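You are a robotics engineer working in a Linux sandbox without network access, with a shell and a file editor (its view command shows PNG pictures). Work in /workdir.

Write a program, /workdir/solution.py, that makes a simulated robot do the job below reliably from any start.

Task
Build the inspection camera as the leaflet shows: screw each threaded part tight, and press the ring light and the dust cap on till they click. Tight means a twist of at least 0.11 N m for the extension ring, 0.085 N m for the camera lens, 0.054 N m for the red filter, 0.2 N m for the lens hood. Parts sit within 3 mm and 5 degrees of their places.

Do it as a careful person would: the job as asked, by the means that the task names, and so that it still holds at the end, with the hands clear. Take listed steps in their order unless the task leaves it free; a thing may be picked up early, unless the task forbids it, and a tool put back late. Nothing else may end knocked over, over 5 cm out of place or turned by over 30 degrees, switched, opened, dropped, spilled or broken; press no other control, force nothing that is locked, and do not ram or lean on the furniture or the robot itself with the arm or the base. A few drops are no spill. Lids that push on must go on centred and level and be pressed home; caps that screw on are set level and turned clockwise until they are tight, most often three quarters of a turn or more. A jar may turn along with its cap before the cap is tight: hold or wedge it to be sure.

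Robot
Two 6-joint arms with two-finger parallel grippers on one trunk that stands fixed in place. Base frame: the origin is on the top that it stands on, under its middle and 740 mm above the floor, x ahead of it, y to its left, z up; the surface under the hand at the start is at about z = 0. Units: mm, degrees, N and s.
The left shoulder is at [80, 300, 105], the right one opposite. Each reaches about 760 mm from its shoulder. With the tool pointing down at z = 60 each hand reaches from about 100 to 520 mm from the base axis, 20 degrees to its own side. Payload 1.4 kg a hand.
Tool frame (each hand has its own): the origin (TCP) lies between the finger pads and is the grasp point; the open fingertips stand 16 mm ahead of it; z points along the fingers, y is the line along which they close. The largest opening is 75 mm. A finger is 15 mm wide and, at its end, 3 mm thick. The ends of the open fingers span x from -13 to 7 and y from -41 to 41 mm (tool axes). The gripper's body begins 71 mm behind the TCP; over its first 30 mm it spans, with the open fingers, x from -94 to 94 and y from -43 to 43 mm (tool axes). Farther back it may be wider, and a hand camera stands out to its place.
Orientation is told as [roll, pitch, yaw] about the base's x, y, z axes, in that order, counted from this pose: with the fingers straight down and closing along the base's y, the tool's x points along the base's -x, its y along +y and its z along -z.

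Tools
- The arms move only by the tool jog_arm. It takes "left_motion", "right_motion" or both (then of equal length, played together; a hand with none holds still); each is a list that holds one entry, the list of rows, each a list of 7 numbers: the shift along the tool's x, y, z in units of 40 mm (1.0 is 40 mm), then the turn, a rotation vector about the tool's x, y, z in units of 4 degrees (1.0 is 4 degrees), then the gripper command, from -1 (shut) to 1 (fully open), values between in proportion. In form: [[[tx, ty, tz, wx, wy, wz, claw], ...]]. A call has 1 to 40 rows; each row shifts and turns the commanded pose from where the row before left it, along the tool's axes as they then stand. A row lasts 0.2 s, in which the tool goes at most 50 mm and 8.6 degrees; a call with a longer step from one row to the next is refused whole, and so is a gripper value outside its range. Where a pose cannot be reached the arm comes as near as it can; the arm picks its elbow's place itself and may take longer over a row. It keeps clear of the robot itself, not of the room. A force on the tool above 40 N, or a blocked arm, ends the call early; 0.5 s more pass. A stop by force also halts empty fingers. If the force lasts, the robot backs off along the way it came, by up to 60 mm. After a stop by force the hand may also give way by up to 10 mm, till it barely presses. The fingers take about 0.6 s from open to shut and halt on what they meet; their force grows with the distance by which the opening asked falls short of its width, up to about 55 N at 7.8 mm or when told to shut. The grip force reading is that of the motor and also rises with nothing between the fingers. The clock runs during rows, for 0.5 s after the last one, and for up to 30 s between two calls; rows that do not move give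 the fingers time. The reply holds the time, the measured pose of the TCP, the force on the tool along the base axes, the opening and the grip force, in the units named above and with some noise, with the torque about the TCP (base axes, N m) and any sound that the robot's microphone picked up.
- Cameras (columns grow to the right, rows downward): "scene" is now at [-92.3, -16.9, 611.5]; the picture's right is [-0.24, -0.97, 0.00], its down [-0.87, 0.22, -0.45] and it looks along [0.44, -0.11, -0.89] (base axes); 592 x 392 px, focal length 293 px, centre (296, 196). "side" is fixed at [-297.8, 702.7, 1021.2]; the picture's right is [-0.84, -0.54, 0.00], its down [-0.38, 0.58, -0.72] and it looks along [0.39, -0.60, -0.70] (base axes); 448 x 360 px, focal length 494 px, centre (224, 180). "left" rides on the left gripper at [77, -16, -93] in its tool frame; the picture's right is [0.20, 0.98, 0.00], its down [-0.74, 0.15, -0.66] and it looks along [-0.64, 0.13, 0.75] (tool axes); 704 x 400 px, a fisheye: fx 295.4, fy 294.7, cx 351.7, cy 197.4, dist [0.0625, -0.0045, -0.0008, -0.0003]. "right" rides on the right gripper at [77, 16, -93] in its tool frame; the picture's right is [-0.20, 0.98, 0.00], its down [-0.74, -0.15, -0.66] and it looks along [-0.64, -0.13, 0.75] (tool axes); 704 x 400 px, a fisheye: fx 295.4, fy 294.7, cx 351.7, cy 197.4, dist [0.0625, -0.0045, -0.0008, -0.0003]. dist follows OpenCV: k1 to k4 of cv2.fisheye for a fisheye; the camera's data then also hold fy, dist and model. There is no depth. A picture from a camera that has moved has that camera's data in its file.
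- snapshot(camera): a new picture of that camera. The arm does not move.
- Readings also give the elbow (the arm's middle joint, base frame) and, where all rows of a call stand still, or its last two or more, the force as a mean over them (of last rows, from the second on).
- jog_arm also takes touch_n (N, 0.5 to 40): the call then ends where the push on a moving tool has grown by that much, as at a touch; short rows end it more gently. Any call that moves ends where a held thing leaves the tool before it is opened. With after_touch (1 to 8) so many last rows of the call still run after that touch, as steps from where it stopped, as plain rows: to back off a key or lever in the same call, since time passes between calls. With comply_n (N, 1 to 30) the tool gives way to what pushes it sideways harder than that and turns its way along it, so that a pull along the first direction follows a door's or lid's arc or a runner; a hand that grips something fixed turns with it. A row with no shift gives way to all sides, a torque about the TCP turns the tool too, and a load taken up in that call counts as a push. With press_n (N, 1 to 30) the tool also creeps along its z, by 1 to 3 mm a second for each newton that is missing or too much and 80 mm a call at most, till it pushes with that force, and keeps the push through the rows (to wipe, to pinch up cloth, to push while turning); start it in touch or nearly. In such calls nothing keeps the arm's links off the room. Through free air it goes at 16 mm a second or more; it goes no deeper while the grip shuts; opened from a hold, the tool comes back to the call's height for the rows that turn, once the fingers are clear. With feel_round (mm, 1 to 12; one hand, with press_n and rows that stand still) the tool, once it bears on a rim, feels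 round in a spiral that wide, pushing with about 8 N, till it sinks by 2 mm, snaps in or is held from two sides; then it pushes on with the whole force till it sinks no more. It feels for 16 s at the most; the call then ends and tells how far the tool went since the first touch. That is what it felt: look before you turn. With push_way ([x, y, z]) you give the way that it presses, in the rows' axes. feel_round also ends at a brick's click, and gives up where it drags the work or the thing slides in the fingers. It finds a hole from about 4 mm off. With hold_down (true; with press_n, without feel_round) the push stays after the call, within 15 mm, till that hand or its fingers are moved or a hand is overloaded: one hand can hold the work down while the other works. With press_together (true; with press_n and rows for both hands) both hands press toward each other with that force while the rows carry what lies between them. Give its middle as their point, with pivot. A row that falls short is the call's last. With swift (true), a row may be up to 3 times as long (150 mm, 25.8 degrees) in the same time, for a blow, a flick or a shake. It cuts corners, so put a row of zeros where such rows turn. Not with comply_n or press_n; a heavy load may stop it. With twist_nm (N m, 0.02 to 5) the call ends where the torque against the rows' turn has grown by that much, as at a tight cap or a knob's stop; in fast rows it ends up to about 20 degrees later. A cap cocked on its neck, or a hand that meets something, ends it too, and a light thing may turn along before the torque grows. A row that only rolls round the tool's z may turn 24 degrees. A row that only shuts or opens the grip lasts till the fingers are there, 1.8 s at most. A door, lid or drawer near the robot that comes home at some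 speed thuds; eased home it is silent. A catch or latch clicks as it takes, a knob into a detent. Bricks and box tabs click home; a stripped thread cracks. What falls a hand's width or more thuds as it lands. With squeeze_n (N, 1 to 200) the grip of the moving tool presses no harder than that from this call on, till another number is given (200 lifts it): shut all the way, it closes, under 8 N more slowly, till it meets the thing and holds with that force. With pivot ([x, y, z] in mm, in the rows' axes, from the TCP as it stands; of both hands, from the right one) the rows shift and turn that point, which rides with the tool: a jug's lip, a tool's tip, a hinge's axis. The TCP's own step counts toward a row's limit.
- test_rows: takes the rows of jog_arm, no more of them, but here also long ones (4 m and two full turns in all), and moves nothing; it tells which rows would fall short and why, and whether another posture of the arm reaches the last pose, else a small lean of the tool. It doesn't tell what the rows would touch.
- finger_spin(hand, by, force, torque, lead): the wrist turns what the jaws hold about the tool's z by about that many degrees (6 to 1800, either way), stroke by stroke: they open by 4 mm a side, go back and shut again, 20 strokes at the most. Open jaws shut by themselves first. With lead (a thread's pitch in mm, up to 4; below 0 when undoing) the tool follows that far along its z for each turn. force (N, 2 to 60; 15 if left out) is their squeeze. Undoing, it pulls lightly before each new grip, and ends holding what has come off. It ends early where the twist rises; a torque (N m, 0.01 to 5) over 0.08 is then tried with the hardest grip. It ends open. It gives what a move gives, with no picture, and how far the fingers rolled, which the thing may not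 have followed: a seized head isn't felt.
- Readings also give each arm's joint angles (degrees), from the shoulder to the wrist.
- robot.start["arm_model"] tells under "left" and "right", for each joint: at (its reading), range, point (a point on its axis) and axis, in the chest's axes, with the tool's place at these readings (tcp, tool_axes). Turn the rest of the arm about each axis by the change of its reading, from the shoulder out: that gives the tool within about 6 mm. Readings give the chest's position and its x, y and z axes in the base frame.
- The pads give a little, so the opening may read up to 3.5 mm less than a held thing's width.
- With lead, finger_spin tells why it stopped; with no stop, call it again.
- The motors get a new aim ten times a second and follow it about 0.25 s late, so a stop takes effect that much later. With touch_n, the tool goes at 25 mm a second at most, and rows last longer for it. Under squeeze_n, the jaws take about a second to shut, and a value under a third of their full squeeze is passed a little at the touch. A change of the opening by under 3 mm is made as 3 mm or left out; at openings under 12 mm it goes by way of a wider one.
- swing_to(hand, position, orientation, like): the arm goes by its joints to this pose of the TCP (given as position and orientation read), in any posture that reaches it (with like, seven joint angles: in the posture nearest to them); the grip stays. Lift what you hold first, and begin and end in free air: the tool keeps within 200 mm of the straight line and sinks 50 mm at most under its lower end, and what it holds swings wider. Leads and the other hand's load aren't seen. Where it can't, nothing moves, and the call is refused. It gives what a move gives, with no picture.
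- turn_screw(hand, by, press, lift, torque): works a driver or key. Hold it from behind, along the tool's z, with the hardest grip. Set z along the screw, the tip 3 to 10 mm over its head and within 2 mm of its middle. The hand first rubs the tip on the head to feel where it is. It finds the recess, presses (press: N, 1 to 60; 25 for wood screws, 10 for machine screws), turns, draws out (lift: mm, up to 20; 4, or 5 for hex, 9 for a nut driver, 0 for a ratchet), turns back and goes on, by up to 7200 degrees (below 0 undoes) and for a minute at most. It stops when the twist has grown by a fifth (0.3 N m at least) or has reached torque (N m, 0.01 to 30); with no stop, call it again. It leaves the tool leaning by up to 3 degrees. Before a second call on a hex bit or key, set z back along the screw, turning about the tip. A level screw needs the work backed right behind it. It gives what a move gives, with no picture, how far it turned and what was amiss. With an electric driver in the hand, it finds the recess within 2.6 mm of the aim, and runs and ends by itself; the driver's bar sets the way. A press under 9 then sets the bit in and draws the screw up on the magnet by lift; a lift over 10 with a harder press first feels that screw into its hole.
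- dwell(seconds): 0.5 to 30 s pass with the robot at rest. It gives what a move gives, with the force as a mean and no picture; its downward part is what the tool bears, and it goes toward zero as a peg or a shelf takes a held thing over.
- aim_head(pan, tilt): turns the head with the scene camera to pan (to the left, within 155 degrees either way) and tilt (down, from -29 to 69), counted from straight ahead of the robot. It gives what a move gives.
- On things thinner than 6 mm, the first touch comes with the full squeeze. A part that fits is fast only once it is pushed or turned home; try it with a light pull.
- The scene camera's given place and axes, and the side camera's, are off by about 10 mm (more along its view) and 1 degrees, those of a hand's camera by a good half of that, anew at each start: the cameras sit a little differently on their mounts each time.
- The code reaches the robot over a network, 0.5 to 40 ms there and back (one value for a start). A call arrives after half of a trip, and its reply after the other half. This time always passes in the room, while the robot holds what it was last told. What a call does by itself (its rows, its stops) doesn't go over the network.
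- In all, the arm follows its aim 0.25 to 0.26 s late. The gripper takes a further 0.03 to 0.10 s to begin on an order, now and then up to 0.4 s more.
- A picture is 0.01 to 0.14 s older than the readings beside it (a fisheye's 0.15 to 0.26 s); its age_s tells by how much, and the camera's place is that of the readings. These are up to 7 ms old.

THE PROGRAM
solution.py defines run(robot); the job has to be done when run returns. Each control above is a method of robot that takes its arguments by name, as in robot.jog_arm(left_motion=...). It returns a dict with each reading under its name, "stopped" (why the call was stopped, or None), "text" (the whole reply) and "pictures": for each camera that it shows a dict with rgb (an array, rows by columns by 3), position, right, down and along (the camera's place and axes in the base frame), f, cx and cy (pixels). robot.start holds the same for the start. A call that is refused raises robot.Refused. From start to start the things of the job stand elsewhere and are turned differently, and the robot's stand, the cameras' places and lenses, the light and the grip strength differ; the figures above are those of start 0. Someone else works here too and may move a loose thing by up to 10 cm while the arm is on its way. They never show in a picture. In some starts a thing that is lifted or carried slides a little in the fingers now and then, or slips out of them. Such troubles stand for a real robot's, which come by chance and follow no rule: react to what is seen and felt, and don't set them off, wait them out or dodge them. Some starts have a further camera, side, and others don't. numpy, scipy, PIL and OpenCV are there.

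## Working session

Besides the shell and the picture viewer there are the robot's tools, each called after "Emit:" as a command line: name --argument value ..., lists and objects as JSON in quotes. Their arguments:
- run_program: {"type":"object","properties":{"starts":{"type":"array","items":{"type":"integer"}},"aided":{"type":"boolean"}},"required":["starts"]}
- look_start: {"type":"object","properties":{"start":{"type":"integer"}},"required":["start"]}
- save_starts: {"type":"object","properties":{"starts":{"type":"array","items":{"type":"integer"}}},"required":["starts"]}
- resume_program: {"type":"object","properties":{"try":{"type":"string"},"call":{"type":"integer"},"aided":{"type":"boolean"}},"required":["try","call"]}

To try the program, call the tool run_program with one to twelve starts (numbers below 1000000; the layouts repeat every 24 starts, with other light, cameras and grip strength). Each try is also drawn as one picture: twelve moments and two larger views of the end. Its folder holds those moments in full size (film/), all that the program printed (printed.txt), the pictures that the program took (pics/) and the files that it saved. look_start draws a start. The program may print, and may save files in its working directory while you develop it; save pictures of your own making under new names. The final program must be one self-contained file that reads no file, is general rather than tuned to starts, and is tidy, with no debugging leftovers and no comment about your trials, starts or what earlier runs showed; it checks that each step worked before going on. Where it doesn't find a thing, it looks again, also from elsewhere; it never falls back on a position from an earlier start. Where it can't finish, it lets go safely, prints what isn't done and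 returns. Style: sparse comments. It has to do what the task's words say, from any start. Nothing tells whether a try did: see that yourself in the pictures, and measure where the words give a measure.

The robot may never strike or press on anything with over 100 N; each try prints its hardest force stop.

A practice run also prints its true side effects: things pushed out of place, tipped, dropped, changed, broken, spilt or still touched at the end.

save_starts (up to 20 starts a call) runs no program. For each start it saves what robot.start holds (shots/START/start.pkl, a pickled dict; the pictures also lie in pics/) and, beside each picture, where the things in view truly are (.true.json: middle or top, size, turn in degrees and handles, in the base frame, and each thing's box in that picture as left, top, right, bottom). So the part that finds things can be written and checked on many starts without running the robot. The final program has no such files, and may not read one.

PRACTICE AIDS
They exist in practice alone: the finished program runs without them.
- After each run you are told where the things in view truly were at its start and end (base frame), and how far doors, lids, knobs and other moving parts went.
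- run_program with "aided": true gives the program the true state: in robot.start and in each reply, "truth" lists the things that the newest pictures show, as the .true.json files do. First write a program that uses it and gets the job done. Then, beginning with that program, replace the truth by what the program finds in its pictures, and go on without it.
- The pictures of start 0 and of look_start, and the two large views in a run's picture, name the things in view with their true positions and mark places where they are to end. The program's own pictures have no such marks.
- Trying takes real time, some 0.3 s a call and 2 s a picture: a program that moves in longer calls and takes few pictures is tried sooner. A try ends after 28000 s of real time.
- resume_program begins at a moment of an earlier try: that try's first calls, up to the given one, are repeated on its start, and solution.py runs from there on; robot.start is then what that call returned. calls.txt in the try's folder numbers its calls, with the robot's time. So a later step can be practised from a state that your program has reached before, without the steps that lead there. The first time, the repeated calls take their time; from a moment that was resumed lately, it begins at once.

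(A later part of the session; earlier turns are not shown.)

```bash
cd /workdir && cat src/e_arm.py src/f_bench.py
```

```text
# ---------------------------------------------------------------- one arm

FRICTION = np.array([0.37, 1.17, 1.05, 1.05, 1.0, 0.85])  # degrees that a joint trails its aim
SAG = np.array([0, 0.14, 0.25, 0, 0, 0])
STIFFNESS = np.array([80, 80, 80, 10, 10, 10.0])          # N m per radian
LAG = np.array([0.3, 0.3, 0.3, 0.75, 0.75, 0.75])         # rows
PLAY = np.array([0.19, 0.06, 0.02, 0.05, 0.1, 0.06])
WIDEST = 75.0
BODY_WEIGHT = 3.0


class Trouble(Exception):
    pass


class Lost(Trouble):
    def __init__(self, part):
        super().__init__(f'the {part.name} is not where it was')
        self.part = part


def read_pose(reply, hand):
    axes = Rotation.from_euler('xyz', reply[hand + '_orientation'], degrees=True).as_matrix()
    return pose(reply[hand + '_position'], axes @ DOWN)


def friction(way):
    return FRICTION * way - SAG


def between(a, b, step, turn=7.0):
    """Poses from a (left out) to b."""
    shift, spin = b[:3, 3] - a[:3, 3], gap(a, b)[3:]
    count = int(max(length(shift) / step, length(spin) / turn)) + 1
    return [pose(a[:3, 3] + shift * k / count, a[:3, :3] @ rotation(spin * k / count)) for k in range(1, count + 1)]


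class Arm:
    """Moves by true tool poses; the belief holds how these differ from the readings."""

    def __init__(self, robot, belief, hand):
        self.robot, self.belief, self.hand = robot, belief, hand
        self.foot = np.array([60, 300 * SIDE[hand], 0])
        self.keys = self.offsets, self.play, self.base, self.flange, self.mount = [(hand, k) for k in range(5)]
        belief.reset(self.offsets, [0.5, 0.6, 0.7, 2.5, 2.5, 2.5], mean=np.array([0, 0.7, 0, 0, 0, 0]))
        belief.reset(self.play, PLAY)
        belief.reset(self.base, [9, 6, 3, 0.4, 0.4, 0.1], pose(self.foot, ry(-0.65)))
        belief.reset(self.flange, [1.2, 1.2, 1.2, 0.4, 0.4, 0.4], nudge([-1.4, 0, -2, 0.2, -0.4, 0]))
        belief.reset(self.mount, [4, 4, 9, 0.6, 0.6, 0.6], nudge(MOUNT[hand]))
        start = read_pose(robot.start, hand)
        self.given_mount = inverse(start) @ Picture(robot.start['pictures'][hand]).given
        self.q, self.aim, self.width, self.holding = joints_for(hand, start), None, WIDEST, None
        self.heard = ''
        self.read(robot.start)

    def read(self, reply):
        self.reply, self.opening = reply, reply[self.hand + '_opening']
        self.heard += str(reply.get('heard', ''))
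        self.note(read_pose(reply, self.hand))

    def note(self, reading):
        q = joints_for(self.hand, reading)
        moved = np.clip((np.abs(q - self.q) - 0.06) / (2 * PLAY), 0, 1)
        way = np.sign(q - self.q) if self.aim is None else np.clip((self.aim - q) / 0.25, -1, 1)
        self.belief.forget(self.play, moved, -PLAY * way, 0.6 * PLAY)
        self.q = q

    def tool(self, q=None):
        belief = self.belief
        q = (self.q if q is None else q) + belief.numbers(self.offsets) + belief.numbers(self.play)
        return belief.pose(self.base) @ pose(-self.foot) @ forward(self.hand, q) @ belief.pose(self.flange)

    def camera(self):
        return self.tool() @ self.belief.pose(self.mount)

    def joints(self, T):
        belief = self.belief
        T = pose(self.foot) @ inverse(belief.pose(self.base)) @ T @ inverse(belief.pose(self.flange))
        return joints_for(self.hand, T) - belief.numbers(self.offsets) - belief.numbers(self.play)

    def pointing(self, position, roll, lean=0.0):
        """Tool pointing down, turned by roll from the line to the arm's foot, leaning about its closing line."""
        return pose(position, rz(heading(position - self.foot) + roll) @ DOWN @ ry(lean))

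    def stance(self, T=None):
        T = self.tool() if T is None else T
        return wrap(heading(T[:3, 1]) - 90 - heading(T[:3, 3] - self.foot)), np.degrees(np.arcsin(T[2, 0]))

    def raised(self, T, rise):
        """T lifted by as much of rise as the joints allow."""
        lifted = [pose(z * UP) @ T for z in np.arange(rise, 0, -3.0)]
        return next((high for high in lifted if joint_room(self.joints(high)) > 3.5), T)

    def jacobian(self, q, point=(0, 0, 0)):
        T, points, axes = linkage(self.hand, q + self.belief.numbers(self.offsets))
        return np.radians(np.cross(axes, apply(T, point) - points).T)

    def snapshot(self):
        picture = Picture(self.robot.snapshot(camera=self.hand)['pictures'][self.hand])
        self.note(picture.given @ inverse(self.given_mount))
        return picture

    def swing(self, q):
        T = forward(self.hand, q)
        angles = Rotation.from_matrix(T[:3, :3] @ DOWN).as_euler('xyz', degrees=True)
        self.aim = q
        self.read(self.robot.swing_to(hand=self.hand, position=T[:3, 3].tolist(), orientation=angles.tolist(),
                                      like=np.insert(q, 2, 0).tolist()))

    def rows(self, poses):
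        poses = [forward(self.hand, self.aim)] + poses
        return [(gap(a, b) / [40, 40, 40, 4, 4, 4]).tolist() + [2 * self.width / WIDEST - 1]
                for a, b in zip(poses, poses[1:])]

    def allows(self, poses):
        """Asks whether the arm can take these poses without meeting the robot itself."""
        outward = unit((poses[0][:3, 3] - self.foot) * [1, 1, 0])
        start = [self.pointing(self.foot + 240 * way + 110 * UP, 0) for way in (np.eye(3)[0], outward)]
        rows = self.rows([forward(self.hand, self.joints(T)) for T in start + poses])
        short = self.robot.test_rows(**{self.hand + '_motion': [rows]}).get(self.hand + ' hand would fall short', '')
        return all(int(row) <= len(start) for row in re.findall(r'\d+', short.partition('(')[0]))

    def send(self, aims, **options):
        """Runs the commanded pose through these joint angles."""
        aims, poses = np.clip(aims, JOINT_LOW + 0.3, JOINT_HIGH - 0.3), [forward(self.hand, self.aim)]
        for aim in aims:
            poses += between(poses[-1], forward(self.hand, aim), 48, 8.5)
        rows, self.aim = self.rows(poses[1:]), aims[-1]
        for first in range(0, len(rows), 40):
            self.read(self.robot.jog_arm(**{self.hand + '_motion': [rows[first:first + 40]]}, **options))
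            halted = self.reply['stopped'] or any('out of reach' in key for key in self.reply)
            if halted:
                self.swing(self.q)
            if self.holding and self.opening < self.holding.width - 5:
                part, self.holding = self.holding, None
                raise Lost(part)
            if halted:
                raise Trouble(f'the {self.hand} arm was halted')

    def pressing(self, q, force, twist=0.0):
        """How far the aim must lie beyond q for a downward force and a clockwise twist."""
        axes = linkage(self.hand, q)[2]
        return -np.degrees((np.degrees(self.jacobian(q)[2]) * force / 1000 + axes[:, 2] * twist) / STIFFNESS)

    def follow(self, poses, push=0.0, rest=3):
        """Leads each joint by its friction and lag, so that the tool itself keeps to the poses."""
        path = np.array([self.joints(T) for T in poses])
        steps = np.diff(np.vstack([self.q, path, path[-1]]), axis=0)
        aims = path + friction(np.clip(steps[:-1] / 0.05, -1, 1)) + LAG * steps[1:]
        aims += [self.pressing(q, push - BODY_WEIGHT * (self.holding is BODY)) for q in path]
        self.send(list(aims) + [aims[-1]] * rest)

    def move(self, T, step=25.0, push=0.0):
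        self.follow(between(self.tool(), T, step), push)

    def turn(self, T, centre, angle, step, push=0.0):
        """Turns the tool from T on, clockwise about the plumb line through centre."""
        angles = np.linspace(0, angle, int(abs(angle) / step) + 2)[1:]
        self.follow([pose(centre, rz(-a)) @ pose(-centre) @ T for a in angles], push)

    def twist(self):
        """The clockwise twist that the last joint passes on after it has come to rest."""
        return np.radians(SIDE[self.hand] * (self.q - self.aim)[5] - FRICTION[5]) * STIFFNESS[5]

    def settle(self, T, point=(0, 0, FINGERTIP), across=0.7, along=1.2):
        """Brings a point of the tool to where it lies at T: the height first, then the wrist trims sideways."""
        stuck = np.zeros(6)
        for _ in range(8):
            miss = apply(T, point) - apply(self.tool(), point)
            q, change = self.q, self.joints(T) - self.q
            if abs(miss[2]) < along and np.abs(change[:3]).max() < 0.7 and abs(change[5]) < 2:
                if length(miss[:2]) < across:
                    return
                change = np.r_[0, 0, 0, np.linalg.solve(self.jacobian(q, point)[:2, 3:5], miss[:2]), 0]
            way = np.sign(change) * (np.abs(change) > 0.08)
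            kick = 0.5 * (np.abs(change) < 0.6) + 0.3 * stuck
            self.send([q + change + friction(way * lead) for lead in [1 + kick] + [1 + 0.2 * stuck] * 3 + [0.5]])
            stuck = (stuck + 1) * ((self.q - q) * way < 0.3 * change * way)
        log('unsettled', miss)

    def grip(self, width, squeeze=200.0):
        self.width = float(min(width, WIDEST))
        self.send([self.aim] * 2, squeeze_n=float(squeeze))


# ---------------------------------------------------------------- seeing

SCENE = 'scene'
ON_TABLE = np.array([1, 1, 0, 0, 0, 1.0])


class Bench:
    """What is known of the arms and the parts, kept up to date from pictures."""

    def __init__(self, robot):
        self.robot, self.belief = robot, Belief()
        self.arms = [Arm(robot, self.belief, hand) for hand in SIDE]
        self.stack, self.placed, self.leaflet = {BODY: 0.0}, [], None
        self.belief.reset(SCENE, [8, 8, 12, 1, 1, 1])

    def base_of(self, part):
        return BODY if part in self.stack else part

    def pose_of(self, part):
        return self.belief.pose(self.base_of(part)) @ pose(self.stack.get(part, 0) * UP)

    def place_of(self, part):
        return self.pose_of(part)[:3, 3]

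    def posts(self, part):
        """Upright cylinders (x, y, radius, top) that enclose a part and what is built on it."""
        T = self.pose_of(part)
        if part is BODY:
            return [(*T[:2, 3], part.reach, 41), (*T[:2, 3], 19, part.height)] + [
                post for upper in self.stack if upper is not BODY for post in self.posts(upper)]
        x, y, z = apply(T, part.height / 2 * UP)
        if tilt(T) > 20:
            return [(x, y, np.hypot(part.radius, part.height / 2), z + part.radius)]
        return [(x, y, part.radius, z + part.height / 2)]

    def top(self, part=BODY):
        if part is BODY:
            return max(height + upper.height for upper, height in self.stack.items())
        return self.posts(part)[0][3]

    def parking(self, arm):
        return arm.pointing([230, 430 * SIDE[arm.hand], 140], 0)

    def find_fingers(self, arm):
        """Learns where the hand's camera sits from the outline of the fingers."""
        def expected():
            return inverse(self.belief.pose(arm.mount))

        def model(T):
            return finger_outline(arm.opening)

        for width in (34, WIDEST):
            arm.grip(width)
            picture, doubt = arm.snapshot(), np.diag(np.square([5, 5, 5, 0.6, 0.6, 0.6]))
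            fit = max((Fit(picture, model, search(picture, model, pose(nearer * UP) @ expected(), doubt), doubt)
                       for nearer in (-18, -9, 0, 9, 18)), key=lambda fit: fit.support)
            self.belief.observe(expected, [arm.mount], fit.pose, fit.information, 100)
            log('fingers', fit.support, self.belief.numbers(arm.mount))

    def seen_from(self, arm, part):
        """The pose of part in the arm's camera as a function of the belief, and what it depends on."""
        if part is arm.holding:
            return lambda: inverse(self.belief.pose(arm.mount)) @ self.belief.pose(part), [arm.mount, part]
        return lambda: inverse(arm.camera()) @ self.belief.pose(part), arm.keys + [part]

    def sight(self, arm, picture, part, reach=0.0):
        """Finds part near where it is believed to be; with reach, it may have slid that far."""
        expected, keys = self.seen_from(arm, part)
        guess = expected()
        others = [(other, self.seen_from(arm, other)[0]()) for other in self.placed if other is not part]
        others += [(upper, T @ pose(height * UP)) for other, T in others if other is BODY 
                   for upper, height in self.stack.items() if height]
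        others = [(other, T) for other, T in others if length(T[:3, 3]) < length(guess[:3, 3]) + 30
                  and unit(T[:3, 3]) @ unit(guess[:3, 3]) > 0.75]

        def model(T):
            return stack_outline(self.stack if part is BODY else {part: 0}, T, others)

        doubt = self.belief.doubt(expected, keys) + np.diag(np.square(reach / 3 * self.freedom(part)))
        spread, leeway = np.sqrt(np.diag(doubt)), 2 * doubt + np.diag(np.square([2, 2, 2, 1.5, 1.5, 3]))
        fit = Fit(picture, model, guess, leeway, (4, 3, 2, 2))
        if fit.support < 0.88 and fit.count > 15:
            turns = np.arange(0, min(45.1, 2 * spread[5]), 5) if part is BODY else [0]
            start = search(picture, model, guess, doubt + np.diag(ON_TABLE), np.union1d(turns, np.negative(turns)))
            fit = max(fit, Fit(picture, model, start, leeway), key=lambda fit: fit.support)
        taken = False
        if fit.count > 30 and fit.support > (0.8 if spread[:3].max() > 3 + reach / 3 else 0.6):
            information = fit.information / (1 + 8 * max(0.0, 0.85 - fit.support)) ** 2
            taken = self.belief.observe(expected, keys, fit.pose, information, 20)
            if not taken and (reach or fit.support > 0.85):
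                self.belief.loosen(part, max(reach, 2) * self.freedom(part))
                self.belief.loosen(arm.offsets, np.array([0.1, 0.1, 0.1, 0.4, 0.4, 0.4]) * bool(reach))
                taken = self.belief.observe(expected, keys, fit.pose, information, 60)
        log_fit(picture, part, model, fit, taken, self.belief)
        return taken

    def watch_load(self, arm, picture):
        """Follows the held part, which may have slid along the fingers."""
        part = arm.holding
        expected, keys = self.seen_from(arm, part)

        def fit_at(slide):
            return Fit(picture, lambda T: stack_outline({part: 0}, T), expected() @ pose(-slide * UP),
                       np.diag(np.square([0.7, 0.3, 2, 0.5, 1.5, 1])), (4, 3, 2))

        fit = fit_at(0)
        if fit.support < 0.7:
            slid = max((fit_at(slide) for slide in np.arange(3, part.height - part.grip, 3)), key=lambda fit: fit.support)
            fit = slid if slid.support > max(0.7, fit.support + 0.25) else fit
        taken = fit.support > 0.7
        if fit.support > 0.7:
            drop = abs(gap(expected(), fit.pose)[2])
            self.belief.loosen(part, drop * (drop > 1) * np.array([0.1, 0, 1, 0, 0.2, 0]))
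            taken = self.belief.observe(expected, keys, fit.pose, fit.information / 2)
        log_fit(picture, part, lambda T: stack_outline({part: 0}, T), fit, taken, self.belief)

    def freedom(self, part):
        return ON_TABLE * [1, 1, 0, 0, 0, part is BODY]

    def look(self, arm, target, reach=6.0):
        picture = arm.snapshot()
        mask_fingers(picture, self.belief.pose(arm.mount), arm.opening)
        if arm.holding:
            self.watch_load(arm, picture)
        for part in self.placed:
            centre = self.seen_from(arm, part)[0]()[:3, 3]
            if part not in (target, arm.holding) and length(centre) < 290 and picture.shows(picture.project(centre)):
                self.sight(arm, picture, part)
        return target is arm.holding or self.sight(arm, picture, target, reach)

    def scan(self, picture, camera, keys, wanted, ruled_out=()):
        """Searches the whole picture for the wanted parts; camera gives its pose from the belief."""
        colours, eye = colour_maps(picture), camera()
        x, y = np.moveaxis(apply(inverse(self.leaflet), TABLE)[..., :2], -1, 0)
        allowed = np.float32(((x < 0) | (np.abs(y) > 250)) & (TABLE[..., 0] > -70) & (np.abs(TABLE[..., 1] + 30) < 500))
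        sheet = [(x, y, 0) for x in (-4, 160) for y in np.linspace(-225, 225, 9)]
        paint_out(colours, picture, eye, apply(self.leaflet, sheet), 0.55)
        paint_out(colours, picture, eye, drum(0 * UP, 50, 55))
        for arm in self.arms:
            paint_out(colours, picture, eye, arm.foot + [(x, y, 0) for x in (-38, 38) for y in (-102, 102)])
            if SCENE in keys:
                paint_out(colours, picture, eye, apply(arm.tool(), hand_points(WIDEST) * 1.2 + 15 * UP))
        for part in sorted(RINGS, key=lambda part: part in wanted):
            if part in wanted:
                free = np.all([length(TABLE - place) > 30 for other, place in ruled_out if other is part], axis=0)
                place = spot(colours, picture, eye, part, allowed * free)
                if place is None:
                    continue
                self.belief.reset(part, [100, 100, 0.1, 0.05, 0.05, 25 * (part is BODY)], pose(place))
                ray, information = unit(place - eye[:3, 3]), np.zeros((6, 6))
                information[:3, :3] = (np.eye(3) - np.outer(ray, ray)) / 2.5 ** 2
                self.belief.observe(lambda: inverse(camera()) @ self.belief.pose(part), keys + [part],
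                                    inverse(eye) @ pose(place), information)
                self.placed.append(part)
            if part in self.placed and all(part is not arm.holding for arm in self.arms):
                for x, y, radius, top in self.posts(part):
                    paint_out(colours, picture, eye, drum([x, y, 0], radius + 3, top))
```

```bash
cd /workdir && cat src/g_paths.py src/h_hands.py
```

```text
# ---------------------------------------------------------------- keeping clear

def hand_points(opening):
    points = [(x, y, z) for x in np.linspace(-94, 94, 9) for y in (-43, 0, 43) for z in (-68, -105)]
    for z, back, thickness in ((FINGERTIP, -4, 3), (3, -16, 5), (-11, -31, 8), (-26, -49, 14), (-41, -66, 20),
                               (-60, -88, 30)):
        for share in np.linspace(0, 1, 2 + int(-back / 16)):
            points += [(7 + share * (back - 7), side * (opening / 2 + (1 - share) * thickness), z) for side in (-1, 1)]
        points += [(7, side * opening / 2, z) for side in (-1, 1)]
    return np.array(points)


def load_points(part, held):
    return np.vstack([hand_points(part.width), apply(held, drum(0 * UP, part.reach, 4)[::3]), held[:3, 3]])


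def off_posts(points, posts):
    """Distance from the nearest of some upright cylinders (x, y, radius, top)."""
    return np.maximum(length(points[:, None, :2] - posts[:, :2]) - posts[:, 2], points[:, 2:] - posts[:, 3]).min()


def off_pole(points):
    return np.hypot(points[:, 0] + 0.22 * (points[:, 2] - 50), points[:, 1]).min() - 26


class Space:
    """The free room for one hand, given as points in its tool frame."""

    def __init__(self, bench, arm, points, without=()):
        self.arm, self.points, self.leaflet = arm, points, inverse(bench.leaflet)
        posts = [(0, 0, 50, 55), (0, 0, 36, 105)]
        posts += [(*other.foot[:2], 45, 120) if other is arm else (*other.foot[:2], 90, 450) for other in bench.arms]
        for part in bench.placed:
            if part not in without and part is not arm.holding:
                posts += bench.posts(part)
        self.posts = np.array(posts, float)
        self.guarded = np.array([(0, 0, 59, 147), (*arm.foot[:2], 80, 126), (*arm.foot[:2], 49, 400)])

    def room(self, T):
        """How far the hand at T is from other things, and from where the robot may hold it off itself."""
        q = self.arm.joints(T)
        if joint_room(q) < 2.5:
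            return np.array([-100, -100])
        points, read = apply(T, self.points), apply(forward(self.arm.hand, q), self.points)
        x, y, z = apply(self.leaflet, points).T
        leaflet = np.maximum(0.45 * z - 0.89 * x - 4, np.abs(y) - 225).min()
        plate = (np.abs(read - self.arm.foot) - [52, 117, 80]).max(1).min()
        return np.array([min(off_posts(points, self.posts), off_pole(points), leaflet, z[self.points[:, 2] < 0].min()),
                         min(off_posts(read, self.guarded), off_pole(read), plate)])

    def least(self, poses):
        return np.min([self.room(T) for T in poses], axis=0)

    def polar(self, T):
        offset = T[:3, 3] - self.arm.foot
        roll, lean = self.arm.stance(T)
        return np.array([length(offset[:2]), heading(offset), offset[2], np.clip(roll, -119, 119), lean])

    def leg(self, a, b):
        """Poses between two (radius, bearing, z, roll, lean), on a curve round the arm's foot."""
        count = int(max(length((b - a)[:3] / [20, 4, 20]), length((b - a)[3:]) / 7, abs((b - a)[1:4:2].sum()) / 7)) + 1
        for radius, bearing, z, roll, lean in np.linspace(a, b, count + 1)[1:]:
            yield self.arm.pointing(self.arm.foot + rz(bearing) @ [radius, 0, z], roll, lean)

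    def route(self, T):
        """The shortest clear way to T among those that rise, cross by at most one stop, and sink."""
        start, end = self.polar(self.arm.tool()), self.polar(T)
        lowest, ways = max(start[2], end[2]), [[start, end]]
        for z in [lowest] + [z for z in (95, 120, 145, 165) if z > lowest + 8]:
            stops = [np.array([radius, bearing, z, roll, 0]) for radius in (190, 250, 310) for roll in (start[3], end[3])
                     for bearing in np.linspace(start[1], end[1], 3)]
            for rise, sink in ((z, z), (z, end[2]), (start[2], z), (start[2], end[2])):
                for nearest in (0, 180):
                    first, last = (np.r_[max(s[0], nearest), s[1], level, s[3:]] for s, level in ((start, rise), (end, sink)))
                    ways += [[start, first, last, end]] + [[start, first, stop, last, end] for stop in stops]
        ways.sort(key=lambda way: length(np.diff(way, axis=0) * [1, 5, 1, 1, 1]).sum())
        ends, known = self.least([*self.leg(start, start), T]), {}

        def clear(a, b, needed):
            key = (*a, *b, *needed)
            if key not in known:
                known[key] = all((self.room(step) > needed).all() for step in self.leg(a, b))
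            return known[key]

        for needed in ((np.clip(ends[0] - 1, 4, 14), min(0, ends[1] - 1)), (min(3, ends[0] - 1), min(-8, ends[1] - 3))):
            for way in ways:
                legs = [(a, b) for a, b in zip(way, way[1:]) if length(a - b) > 0.5] or [(start, end)]
                if all(clear(a, b, np.maximum(needed, [-5, -60])) for a, b in legs):
                    return [step for a, b in legs for step in self.leg(a, b)]
        raise Trouble('there is no clear way')


# ---------------------------------------------------------------- handling the parts

STROKE = 108.0
PAD = 5.0  # from the fingertips back to the middle of a hold


def jaw_gap(part):
    return min(WIDEST, part.width + 22)


class Hands(Bench):
    """Finds, picks up and sets down parts, with one arm at work at a time."""

    def __init__(self, robot):
        super().__init__(robot)
        self.active, self.surveyed = None, []

    def travel(self, arm, T):
        if self.active not in (None, arm):
            self.retire()
        self.active = arm
        points = hand_points(max(arm.width, arm.opening))
        if arm.holding:
            points = load_points(arm.holding, self.belief.pose(arm.holding))
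        arm.follow(Space(self, arm, points).route(T))
        if (np.abs(arm.aim - arm.q) > 1.6 * FRICTION + 0.5).any() and arm.holding is not BODY:
            log('resync', arm.aim - arm.q)
            arm.swing(arm.q)

    def retire(self):
        arm = self.active
        if arm:
            self.travel(arm, self.parking(arm))
            arm.swing(arm.q)
        self.active = None

    def missing(self):
        return [part for part in PARTS if self.base_of(part) is part and part not in self.placed]

    def find(self):
        """Looks for the parts whose places are unknown: with the head, then with each hand."""
        self.retire()
        for pan, down in ((0, 62), (-35, 58), (35, 58)):
            self.robot.aim_head(pan=pan, tilt=down)
            picture = Picture(self.robot.snapshot(camera=SCENE)['pictures'][SCENE])
            if self.leaflet is None:
                self.leaflet = spot_leaflet(colour_maps(picture), picture, picture.given)[1]
            self.scan(picture, lambda: picture.given @ self.belief.pose(SCENE), [SCENE], self.missing())
            if not self.missing():
                return
        for arm in self.arms:
            side = SIDE[arm.hand]
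            for bearing, radius, roll in ((40, 210, 0), (20, 160, 100), (-20, 160, -100), (0, 270, 0), (-45, 270, 0), (-70, 200, -60)):
                try:
                    self.travel(arm, arm.pointing(arm.foot + rz(side * bearing) @ [radius, 0, 130], side * roll))
                except Trouble:
                    continue
                picture = arm.snapshot()
                mask_fingers(picture, self.belief.pose(arm.mount), arm.opening)
                self.scan(picture, arm.camera, arm.keys, self.missing())
                if not self.missing():
                    return
        raise Trouble('not found: ' + ', '.join(part.name for part in self.missing()))

    def survey(self, arm):
        """Looks at one part from three sides, which shows how the arm's readings are off."""
        if arm in self.surveyed:
            return
        self.surveyed.append(arm)
        space = Space(self, arm, hand_points(WIDEST))

        def views(part):
            return [arm.pointing(self.place_of(part) + max(z, self.top(part) + 35) * UP, roll)
                    for z, roll in ((125, 0), (100, -90), (100, 90))]

        part = min(self.placed, key=lambda part: abs(length(self.place_of(part) - arm.foot) - 270) + self.top(part)
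                   - 20 * min(*space.least(views(part)), 20))
        for k in range(3):
            if (space.room(views(part)[k]) > (12, 0)).all():
                self.travel(arm, views(part)[k])
                self.look(arm, part)

    def gripping(self, arm, part, T, roll, lean=0.0):
        """The tool pose that has the fingers on a part at T, square to the body's sides."""
        height = max(part.grip, self.top() - 82) if part is BODY else part.grip
        point = apply(T, (height + PAD) * UP)
        if part is BODY:
            roll += wrap(heading(T[:3, 0]) - heading(point - arm.foot) - roll, 90)
        return arm.pointing(point, roll, lean) @ pose((PAD - FINGERTIP) * UP)

    def best_of(self, arm, part, options, rise):
        """Of some (cost, tool pose), the best that leaves the open hand room from rise above it on, or None."""
        space, ranked = Space(self, arm, hand_points(jaw_gap(part)), [part]), []
        for cost, T in options:
            way = [pose(z * UP) @ T for z in (rise, rise / 2, 0)]
            if space.room(T)[0] > 3:
                room, own = space.least(way)
                if room > 3 and own > -45:
                    ranked.append((cost - min(room, 16) - min(own, 6) / 3, own, way))
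        for _, own, way in sorted(ranked, key=lambda entry: entry[0])[:6]:
            if own > 3 or arm.allows(way + [pose(rz(angle) @ [5, 0, -2]) @ way[-1] for angle in (0, 90, 180, 270)]):
                return way[-1]
        return None

    def grasp(self, arm, part, T, leans=(0,)):
        """The best stance for picking up a part at T, or None."""
        rolls = np.arange(-135, 136, 90) if part is BODY else np.arange(-STROKE, STROKE + 1, 12)
        options = [(abs(roll - STROKE) / 100 + abs(lean) / 5, self.gripping(arm, part, T, roll, lean))
                   for roll in rolls for lean in leans]
        best = self.best_of(arm, part, options, max(45, (self.top() if part is BODY else part.height) - part.grip + 10))
        return None if best is None else arm.stance(best @ pose((FINGERTIP - PAD) * UP))

    def reach_for(self, arm, part, stance):
        """Lowers the open hand round the part, looking on the way whether it is still there."""
        self.survey(arm)
        base = self.base_of(part)

        def goal(rise):
            return arm.raised(self.gripping(arm, part, self.pose_of(part), *stance), rise)

        def check(slack):
            if not self.look(arm, base, min(slack, 25)):
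                raise Lost(base)
            if length((goal(0) - arm.tool())[:2, 3]) > slack:
                raise Trouble(f'the {part.name} has moved')

        arm.width, clear = jaw_gap(part), self.top(part) + 7 + FINGERTIP - goal(0)[2, 3]
        self.travel(arm, goal(max(clear + 22, 65)))
        check(20)
        arm.move(goal(clear), 12)
        arm.settle(goal(clear), across=2, along=3)
        check(6)
        arm.move(goal(1), 6)
        check(6)
        arm.settle(goal(0), across=1.0)

    def shut_on(self, arm, part, squeeze=200.0):
        arm.grip(0, squeeze)
        if abs(arm.opening + 1 - part.width) > 3:
            log('bad grip', arm.opening)
            raise Lost(part)

    def pick(self, arm, part, stance):
        def in_hand():
            T = inverse(arm.tool()) @ self.belief.pose(part)
            return pose(T[:3, 3] * [1, 0, 1], ry(np.degrees(np.arctan2(-T[0, 2], -T[2, 2]))) @ DOWN)

        self.reach_for(arm, part, stance)
        self.shut_on(arm, part, 200 if part is BODY else 45)
        kept = np.array([1, 0, 1, 0, 1, 0])
        self.belief.derive(part, in_hand, arm.keys + [part], kept, 0.25 + 0.25 * kept)
        arm.holding = part
        log('picked', part.name, arm.hand, *stance, arm.opening)
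        arm.move(arm.raised(arm.tool(), 25), 10)
        self.look(arm, part)

    def carrying(self, arm, place, roll):
        """The tool pose that stands the held part upright with its foot at place."""
        held = self.belief.pose(arm.holding)
        lean = np.degrees(np.arctan2(held[0, 2], -held[2, 2]))
        return arm.pointing(place, roll, lean) @ pose(-held[:3, 3])

    def foot(self, arm):
        return apply(arm.tool(), self.belief.pose(arm.holding)[:3, 3])

    def set_down(self, arm, place, roll):
        def on_table():
            T = arm.tool() @ self.belief.pose(part)
            return pose(T[:3, 3] * [1, 1, 0], rz(heading(T[:3, 0])))

        part = arm.holding
        self.travel(arm, arm.raised(self.carrying(arm, place, roll), 25))
        self.look(arm, part)
        arm.move(self.carrying(arm, place + 6 * UP, roll), 10)
        arm.move(self.carrying(arm, place - UP, roll), 2)
        arm.follow([arm.tool()], push=6)
        self.belief.derive(part, on_table, arm.keys + [part], ON_TABLE, [1.5, 1.5, 0.1, 0.05, 0.05, 2 * (part is BODY)])
        self.let_go(arm, part)
        if not self.look(arm, part):
            raise Lost(part)

    def let_go(self, arm, part):
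        arm.holding = None
        arm.follow([arm.tool()], rest=1)
        arm.grip(jaw_gap(part))
        arm.move(arm.raised(arm.tool(), self.top(part) + FINGERTIP + 16 - arm.tool()[2, 3]), 8)

    def free_places(self, part, gap):
        posts = np.array([post for other in self.placed if other is not part for post in self.posts(other)]).reshape(-1, 4)
        return [place for place in TABLE[125:231:8, 160:411:8].reshape(-1, 3)
                if (length(place[:2] - posts[:, :2]) > part.reach + posts[:, 2] + gap).all()]

    def carry(self, part, places):
        """Takes part to the first of the places where one hand can put it; the hand leans if it has to."""
        arms = sorted(self.arms, key=lambda arm: length(self.place_of(part) - arm.foot))
        for leans in ((0,), (15, -15, 30, -30)):
            stances = [(arm, stance) for arm in arms for stance in [self.grasp(arm, part, self.pose_of(part), leans)] if stance]
            for place in places() if stances else ():
                for arm, stance in stances:
                    there = self.grasp(arm, part, pose(place, rz(heading(place - arm.foot) + 10)), stance[1:])
                    if there:
                        self.pick(arm, part, stance)
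                        self.set_down(arm, place, there[0])
                        log('carried', part.name, arm.hand, place)
                        return True
        return False
```

```bash
cd /workdir && cat src/j_job.py; cat dv.sh ed.py
```

```text
# ---------------------------------------------------------------- the job

class Job(Hands):
    def __init__(self, robot):
        super().__init__(robot)
        self.todo, self.seated = list(PARTS[1:]), False

    def stroke(self, arm, part, place):
        """The widest span of rolls in which the arm can fit part to a body at place, highest first."""
        space = Space(self, arm, hand_points(jaw_gap(part)), [BODY, part])
        above = max(other.seat + other.height for other in PARTS[:PARTS.index(part)])
        low, high = (place + (z + part.grip + FINGERTIP) * UP for z in (part.seat, above + 14))
        spans = [[]]
        for roll in np.arange(STROKE, -STROKE - 1, -18):
            if space.least([arm.pointing(at, roll) for at in (low, low + 4 * UP if spans[-1] else high)]).min() > 0:
                spans[-1].append(roll)
            else:
                spans.append([])
        span = max(spans, key=len)
        return (span[0], span[-1]) if len(span) > 5 * bool(part.twist) else None

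    def seat_body(self, must_move):
        """Moves the body to where the hands work well and the fewest parts need handing over."""
        here, loose = self.place_of(BODY), [self.place_of(part) for part in self.placed if part is not BODY]

        def cost(place):
            builders = [arm for arm in self.arms if 185 < length(place - arm.foot) < 352]
            handed = sum(all(length(other - arm.foot) > 440 for arm in builders) for other in loose)
            crowding = sum(max(0, 110 - length(self.place_of(part) - place)) / 40
                           for part in self.placed if part not in (BODY, EXTENSION, LENS))
            return handed + crowding * (1 + 9 * must_move) + 20 * (not builders) + (place is not here) + length(place - here) / 400

        def suitable():
            for place in sorted(self.free_places(BODY, 12) + [here] * (not must_move), key=cost):
                if any(all(self.stroke(arm, part, place) for part in self.todo) for arm in self.arms):
                    yield place

        if next(suitable(), here) is not here:
            return self.carry(BODY, lambda: (place for place in suitable() if length(place - here) > 15))
        return False

    def present(self, arm, part):
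        """Brings the held part over the camera, its foot centred just above the top."""
        top, place = self.top(), self.place_of(BODY)
        span = self.stroke(arm, part, place)
        if span is None:
            raise Trouble('the camera body is out of reach')
        self.travel(arm, arm.raised(self.carrying(arm, place + top * UP, span[0]), 20))
        for height, slack in ((8, 20), (4, 6), (4, 6)):
            if not self.look(arm, BODY, slack):
                raise Lost(BODY)
            if length((self.place_of(BODY) - self.foot(arm))[:2]) > 20:
                raise Trouble('the camera body has moved')
            goal = self.carrying(arm, self.place_of(BODY) + (top + height) * UP, span[0])
            if height > 4:
                arm.move(goal, 6)
            else:
                arm.settle(goal, self.belief.pose(part)[:3, 3], along=1.8)
        st(self, arm, part, 'over')

    def insert(self, arm, part):
        """Lets the held part down and stirs it under a light push, so that it drops into its seat."""
        roll, centre, top = arm.stance()[0], self.place_of(BODY), self.top()
        arm.move(self.carrying(arm, centre + (top - 2) * UP, roll), 1.5)
        for radius in (1.2, 2.2, 3.2):
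            T = self.carrying(arm, centre + min(top, self.foot(arm)[2]) * UP, roll)
            arm.follow([pose(rz(60 * k) @ [share * radius, 0, 0]) @ T for k, share in enumerate([0.5] + [1] * 6 + [0.5, 0])], push=4)
            st(self, arm, part, 'stirred')
            if part.seat > top - 5 or self.foot(arm)[2] < top - 3:
                break
        else:
            raise Trouble(f'the {part.name} does not go in')
        if self.foot(arm)[2] > part.seat + 5:
            arm.move(self.carrying(arm, centre + (part.seat + 3) * UP, roll), 4)
            st(self, arm, part, 'deep')
        arm.holding = None
        self.placed.remove(part)
        self.stack[part] = part.seat + 1

    def screw(self, arm, part, first, last):
        """Turns the part stroke by stroke until it twice takes well over the twist asked; the push holds the body."""
        wanted, push, tight, turned = 1.5 * part.twist + 0.08, 9, 0, 0.0
        self.shut_on(arm, part)
        T = arm.tool()
        for _ in range(90):
            if arm.stance(T)[0] - last < 12:
                T = self.regrip(arm, part, first)
            angle, step = (min(72, arm.stance(T)[0] - last), 6) if push == 9 else (11, 2)
            centre = self.place_of(BODY)
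            arm.turn(T, centre, angle, step, push)
            T, turned, twist = pose(centre, rz(-angle)) @ pose(-centre) @ T, turned + angle, arm.twist()
            st(self, arm, part, '  turned %d p%d tw%.2f' % (turned, push, twist))
            tight = tight + 1 if twist > wanted else 0
            if tight == 2:
                return
            if turned > 2500:
                break
            if not tight:
                push = 9 if twist < 0.09 else min(34, max(push + 4, 60 * wanted))
            push = max(push, 10 * tight)
        raise Trouble(f'the {part.name} does not get tight')

    def regrip(self, arm, part, roll):
        arm.follow([arm.tool()], rest=1)
        arm.grip(part.width + 16)
        now = arm.stance()[0]
        arm.turn(pose(UP) @ self.gripping(arm, part, self.pose_of(part), now), self.place_of(BODY), now - roll, 8)
        self.inspect(arm, part)
        arm.settle(self.gripping(arm, part, self.pose_of(part), roll), across=0.9)
        self.shut_on(arm, part)
        return arm.tool()

    def press_home(self, arm, part):
        self.shut_on(arm, part)
        T = arm.tool()
        for force in (12, 18, 23, 28, 32, 36):
            if 'snap' in arm.heard or 'click' in arm.heard:
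                return
            T[2, 3] = arm.tool()[2, 3] - 1
            arm.follow([T], push=force)
            st(self, arm, part, '  press %d' % force)
        raise Trouble(f'the {part.name} does not click')

    def inspect(self, arm, part):
        self.belief.loosen(BODY, [1, 1, 0, 0, 0, 8])
        if not self.look(arm, BODY):
            raise Lost(BODY)

    def fasten(self, arm, part):
        if part.twist:
            self.screw(arm, part, *self.stroke(arm, part, self.place_of(BODY)))
        elif part.clicks:
            self.press_home(arm, part)
        st(self, arm, part, 'done')
        self.stack[part] = part.seat
        self.let_go(arm, part)
        self.todo.remove(part)
        self.inspect(arm, part)
        log('MOUNTED', tru(part, BODY))

    def advance(self, part):
        """One step toward having part on the camera."""
        if self.missing():
            self.find()
        if not self.seated:
            for arm in self.arms:
                self.survey(arm)
            self.seat_body(must_move=False)
            self.seated = True
        body = self.place_of(BODY)
        builders = sorted((arm for arm in self.arms if self.stroke(arm, part, body)),
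                          key=lambda arm: length(self.place_of(part) - arm.foot) + length(body - arm.foot))
        for arm in builders:
            arm.heard = ''
            if part in self.stack:
                self.reach_for(arm, part, self.stroke(arm, part, body)[:1])
                return self.fasten(arm, part)
            stance = self.grasp(arm, part, self.pose_of(part))
            if stance:
                self.pick(arm, part, stance)
                self.present(arm, part)
                self.insert(arm, part)
                return self.fasten(arm, part)

        def handy():
            places = [place for place in self.free_places(part, 25) if length(place - body) > 115
                      and any(185 < length(place - arm.foot) < 410 for arm in builders)]
            places.sort(key=lambda place: length(place - self.place_of(part)))
            return (place for place in places if any(self.grasp(arm, part, pose(place)) for arm in builders))

        if not (builders and self.carry(part, handy) or self.seat_body(must_move=True)):
            raise Trouble(f'no hand can bring the {part.name} to the camera')

    def recover(self, trouble):
        arm = self.active
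        if arm:
            if not arm.holding:
                arm.follow([arm.tool()], rest=1)
                arm.grip(max(arm.width, arm.opening + 16))
            if length((arm.tool() - self.parking(arm))[:3, 3]) > 30:
                arm.move(arm.raised(arm.tool(), 60), 8)
        if isinstance(trouble, Lost) and trouble.part in self.placed:
            self.placed.remove(trouble.part)
        if arm and arm.holding:
            if self.missing():
                self.find()
            part, here = arm.holding, arm.tool()[:3, 3] * [1, 1, 0]
            for place in sorted(self.free_places(part, 45), key=lambda place: length(place - here)):
                stance = self.grasp(arm, part, pose(place), arm.stance()[1:])
                if stance:
                    return self.set_down(arm, place, stance[0])

    def build(self):
        for arm in self.arms:
            arm.swing(arm.joints(self.parking(arm)))
            self.find_fingers(arm)
        for part in PARTS[1:]:
            for _ in range(6):
                if part not in self.todo:
                    break
                try:
                    self.advance(part)
                except Trouble as trouble:
                    log('TROUBLE', trouble, tru(part, BODY))
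                    self.recover(trouble)
            else:
                break
        self.retire()
#!/bin/bash
# dv.sh RUN START [grep -v pattern]
for d in /workdir/runs/$(printf %03d $1)_start${2:-*}; do echo "== ${d##*/}"; grep -vE "spot|fingers|${3:-  turned}" $d/dev.txt | sed 's/; the commanded pose.*//' | cut -c1-${W:-130}; done
def sub(f,a,b,n=1):
    f='/workdir/'+f;s=open(f).read()
    assert s.count(a)>=1,('missing',f,a[:70])
    assert n==0 or s.count(a)==n,('count',s.count(a),f,a[:70])
    open(f,'w').write(s.replace(a,b))
def cut(f,a,z,b=''):
    f='/workdir/'+f;s=open(f).read();i=s.index(a);j=s.index(z,i+1) if z else len(s)
    open(f,'w').write(s[:i]+b+s[j:])
```

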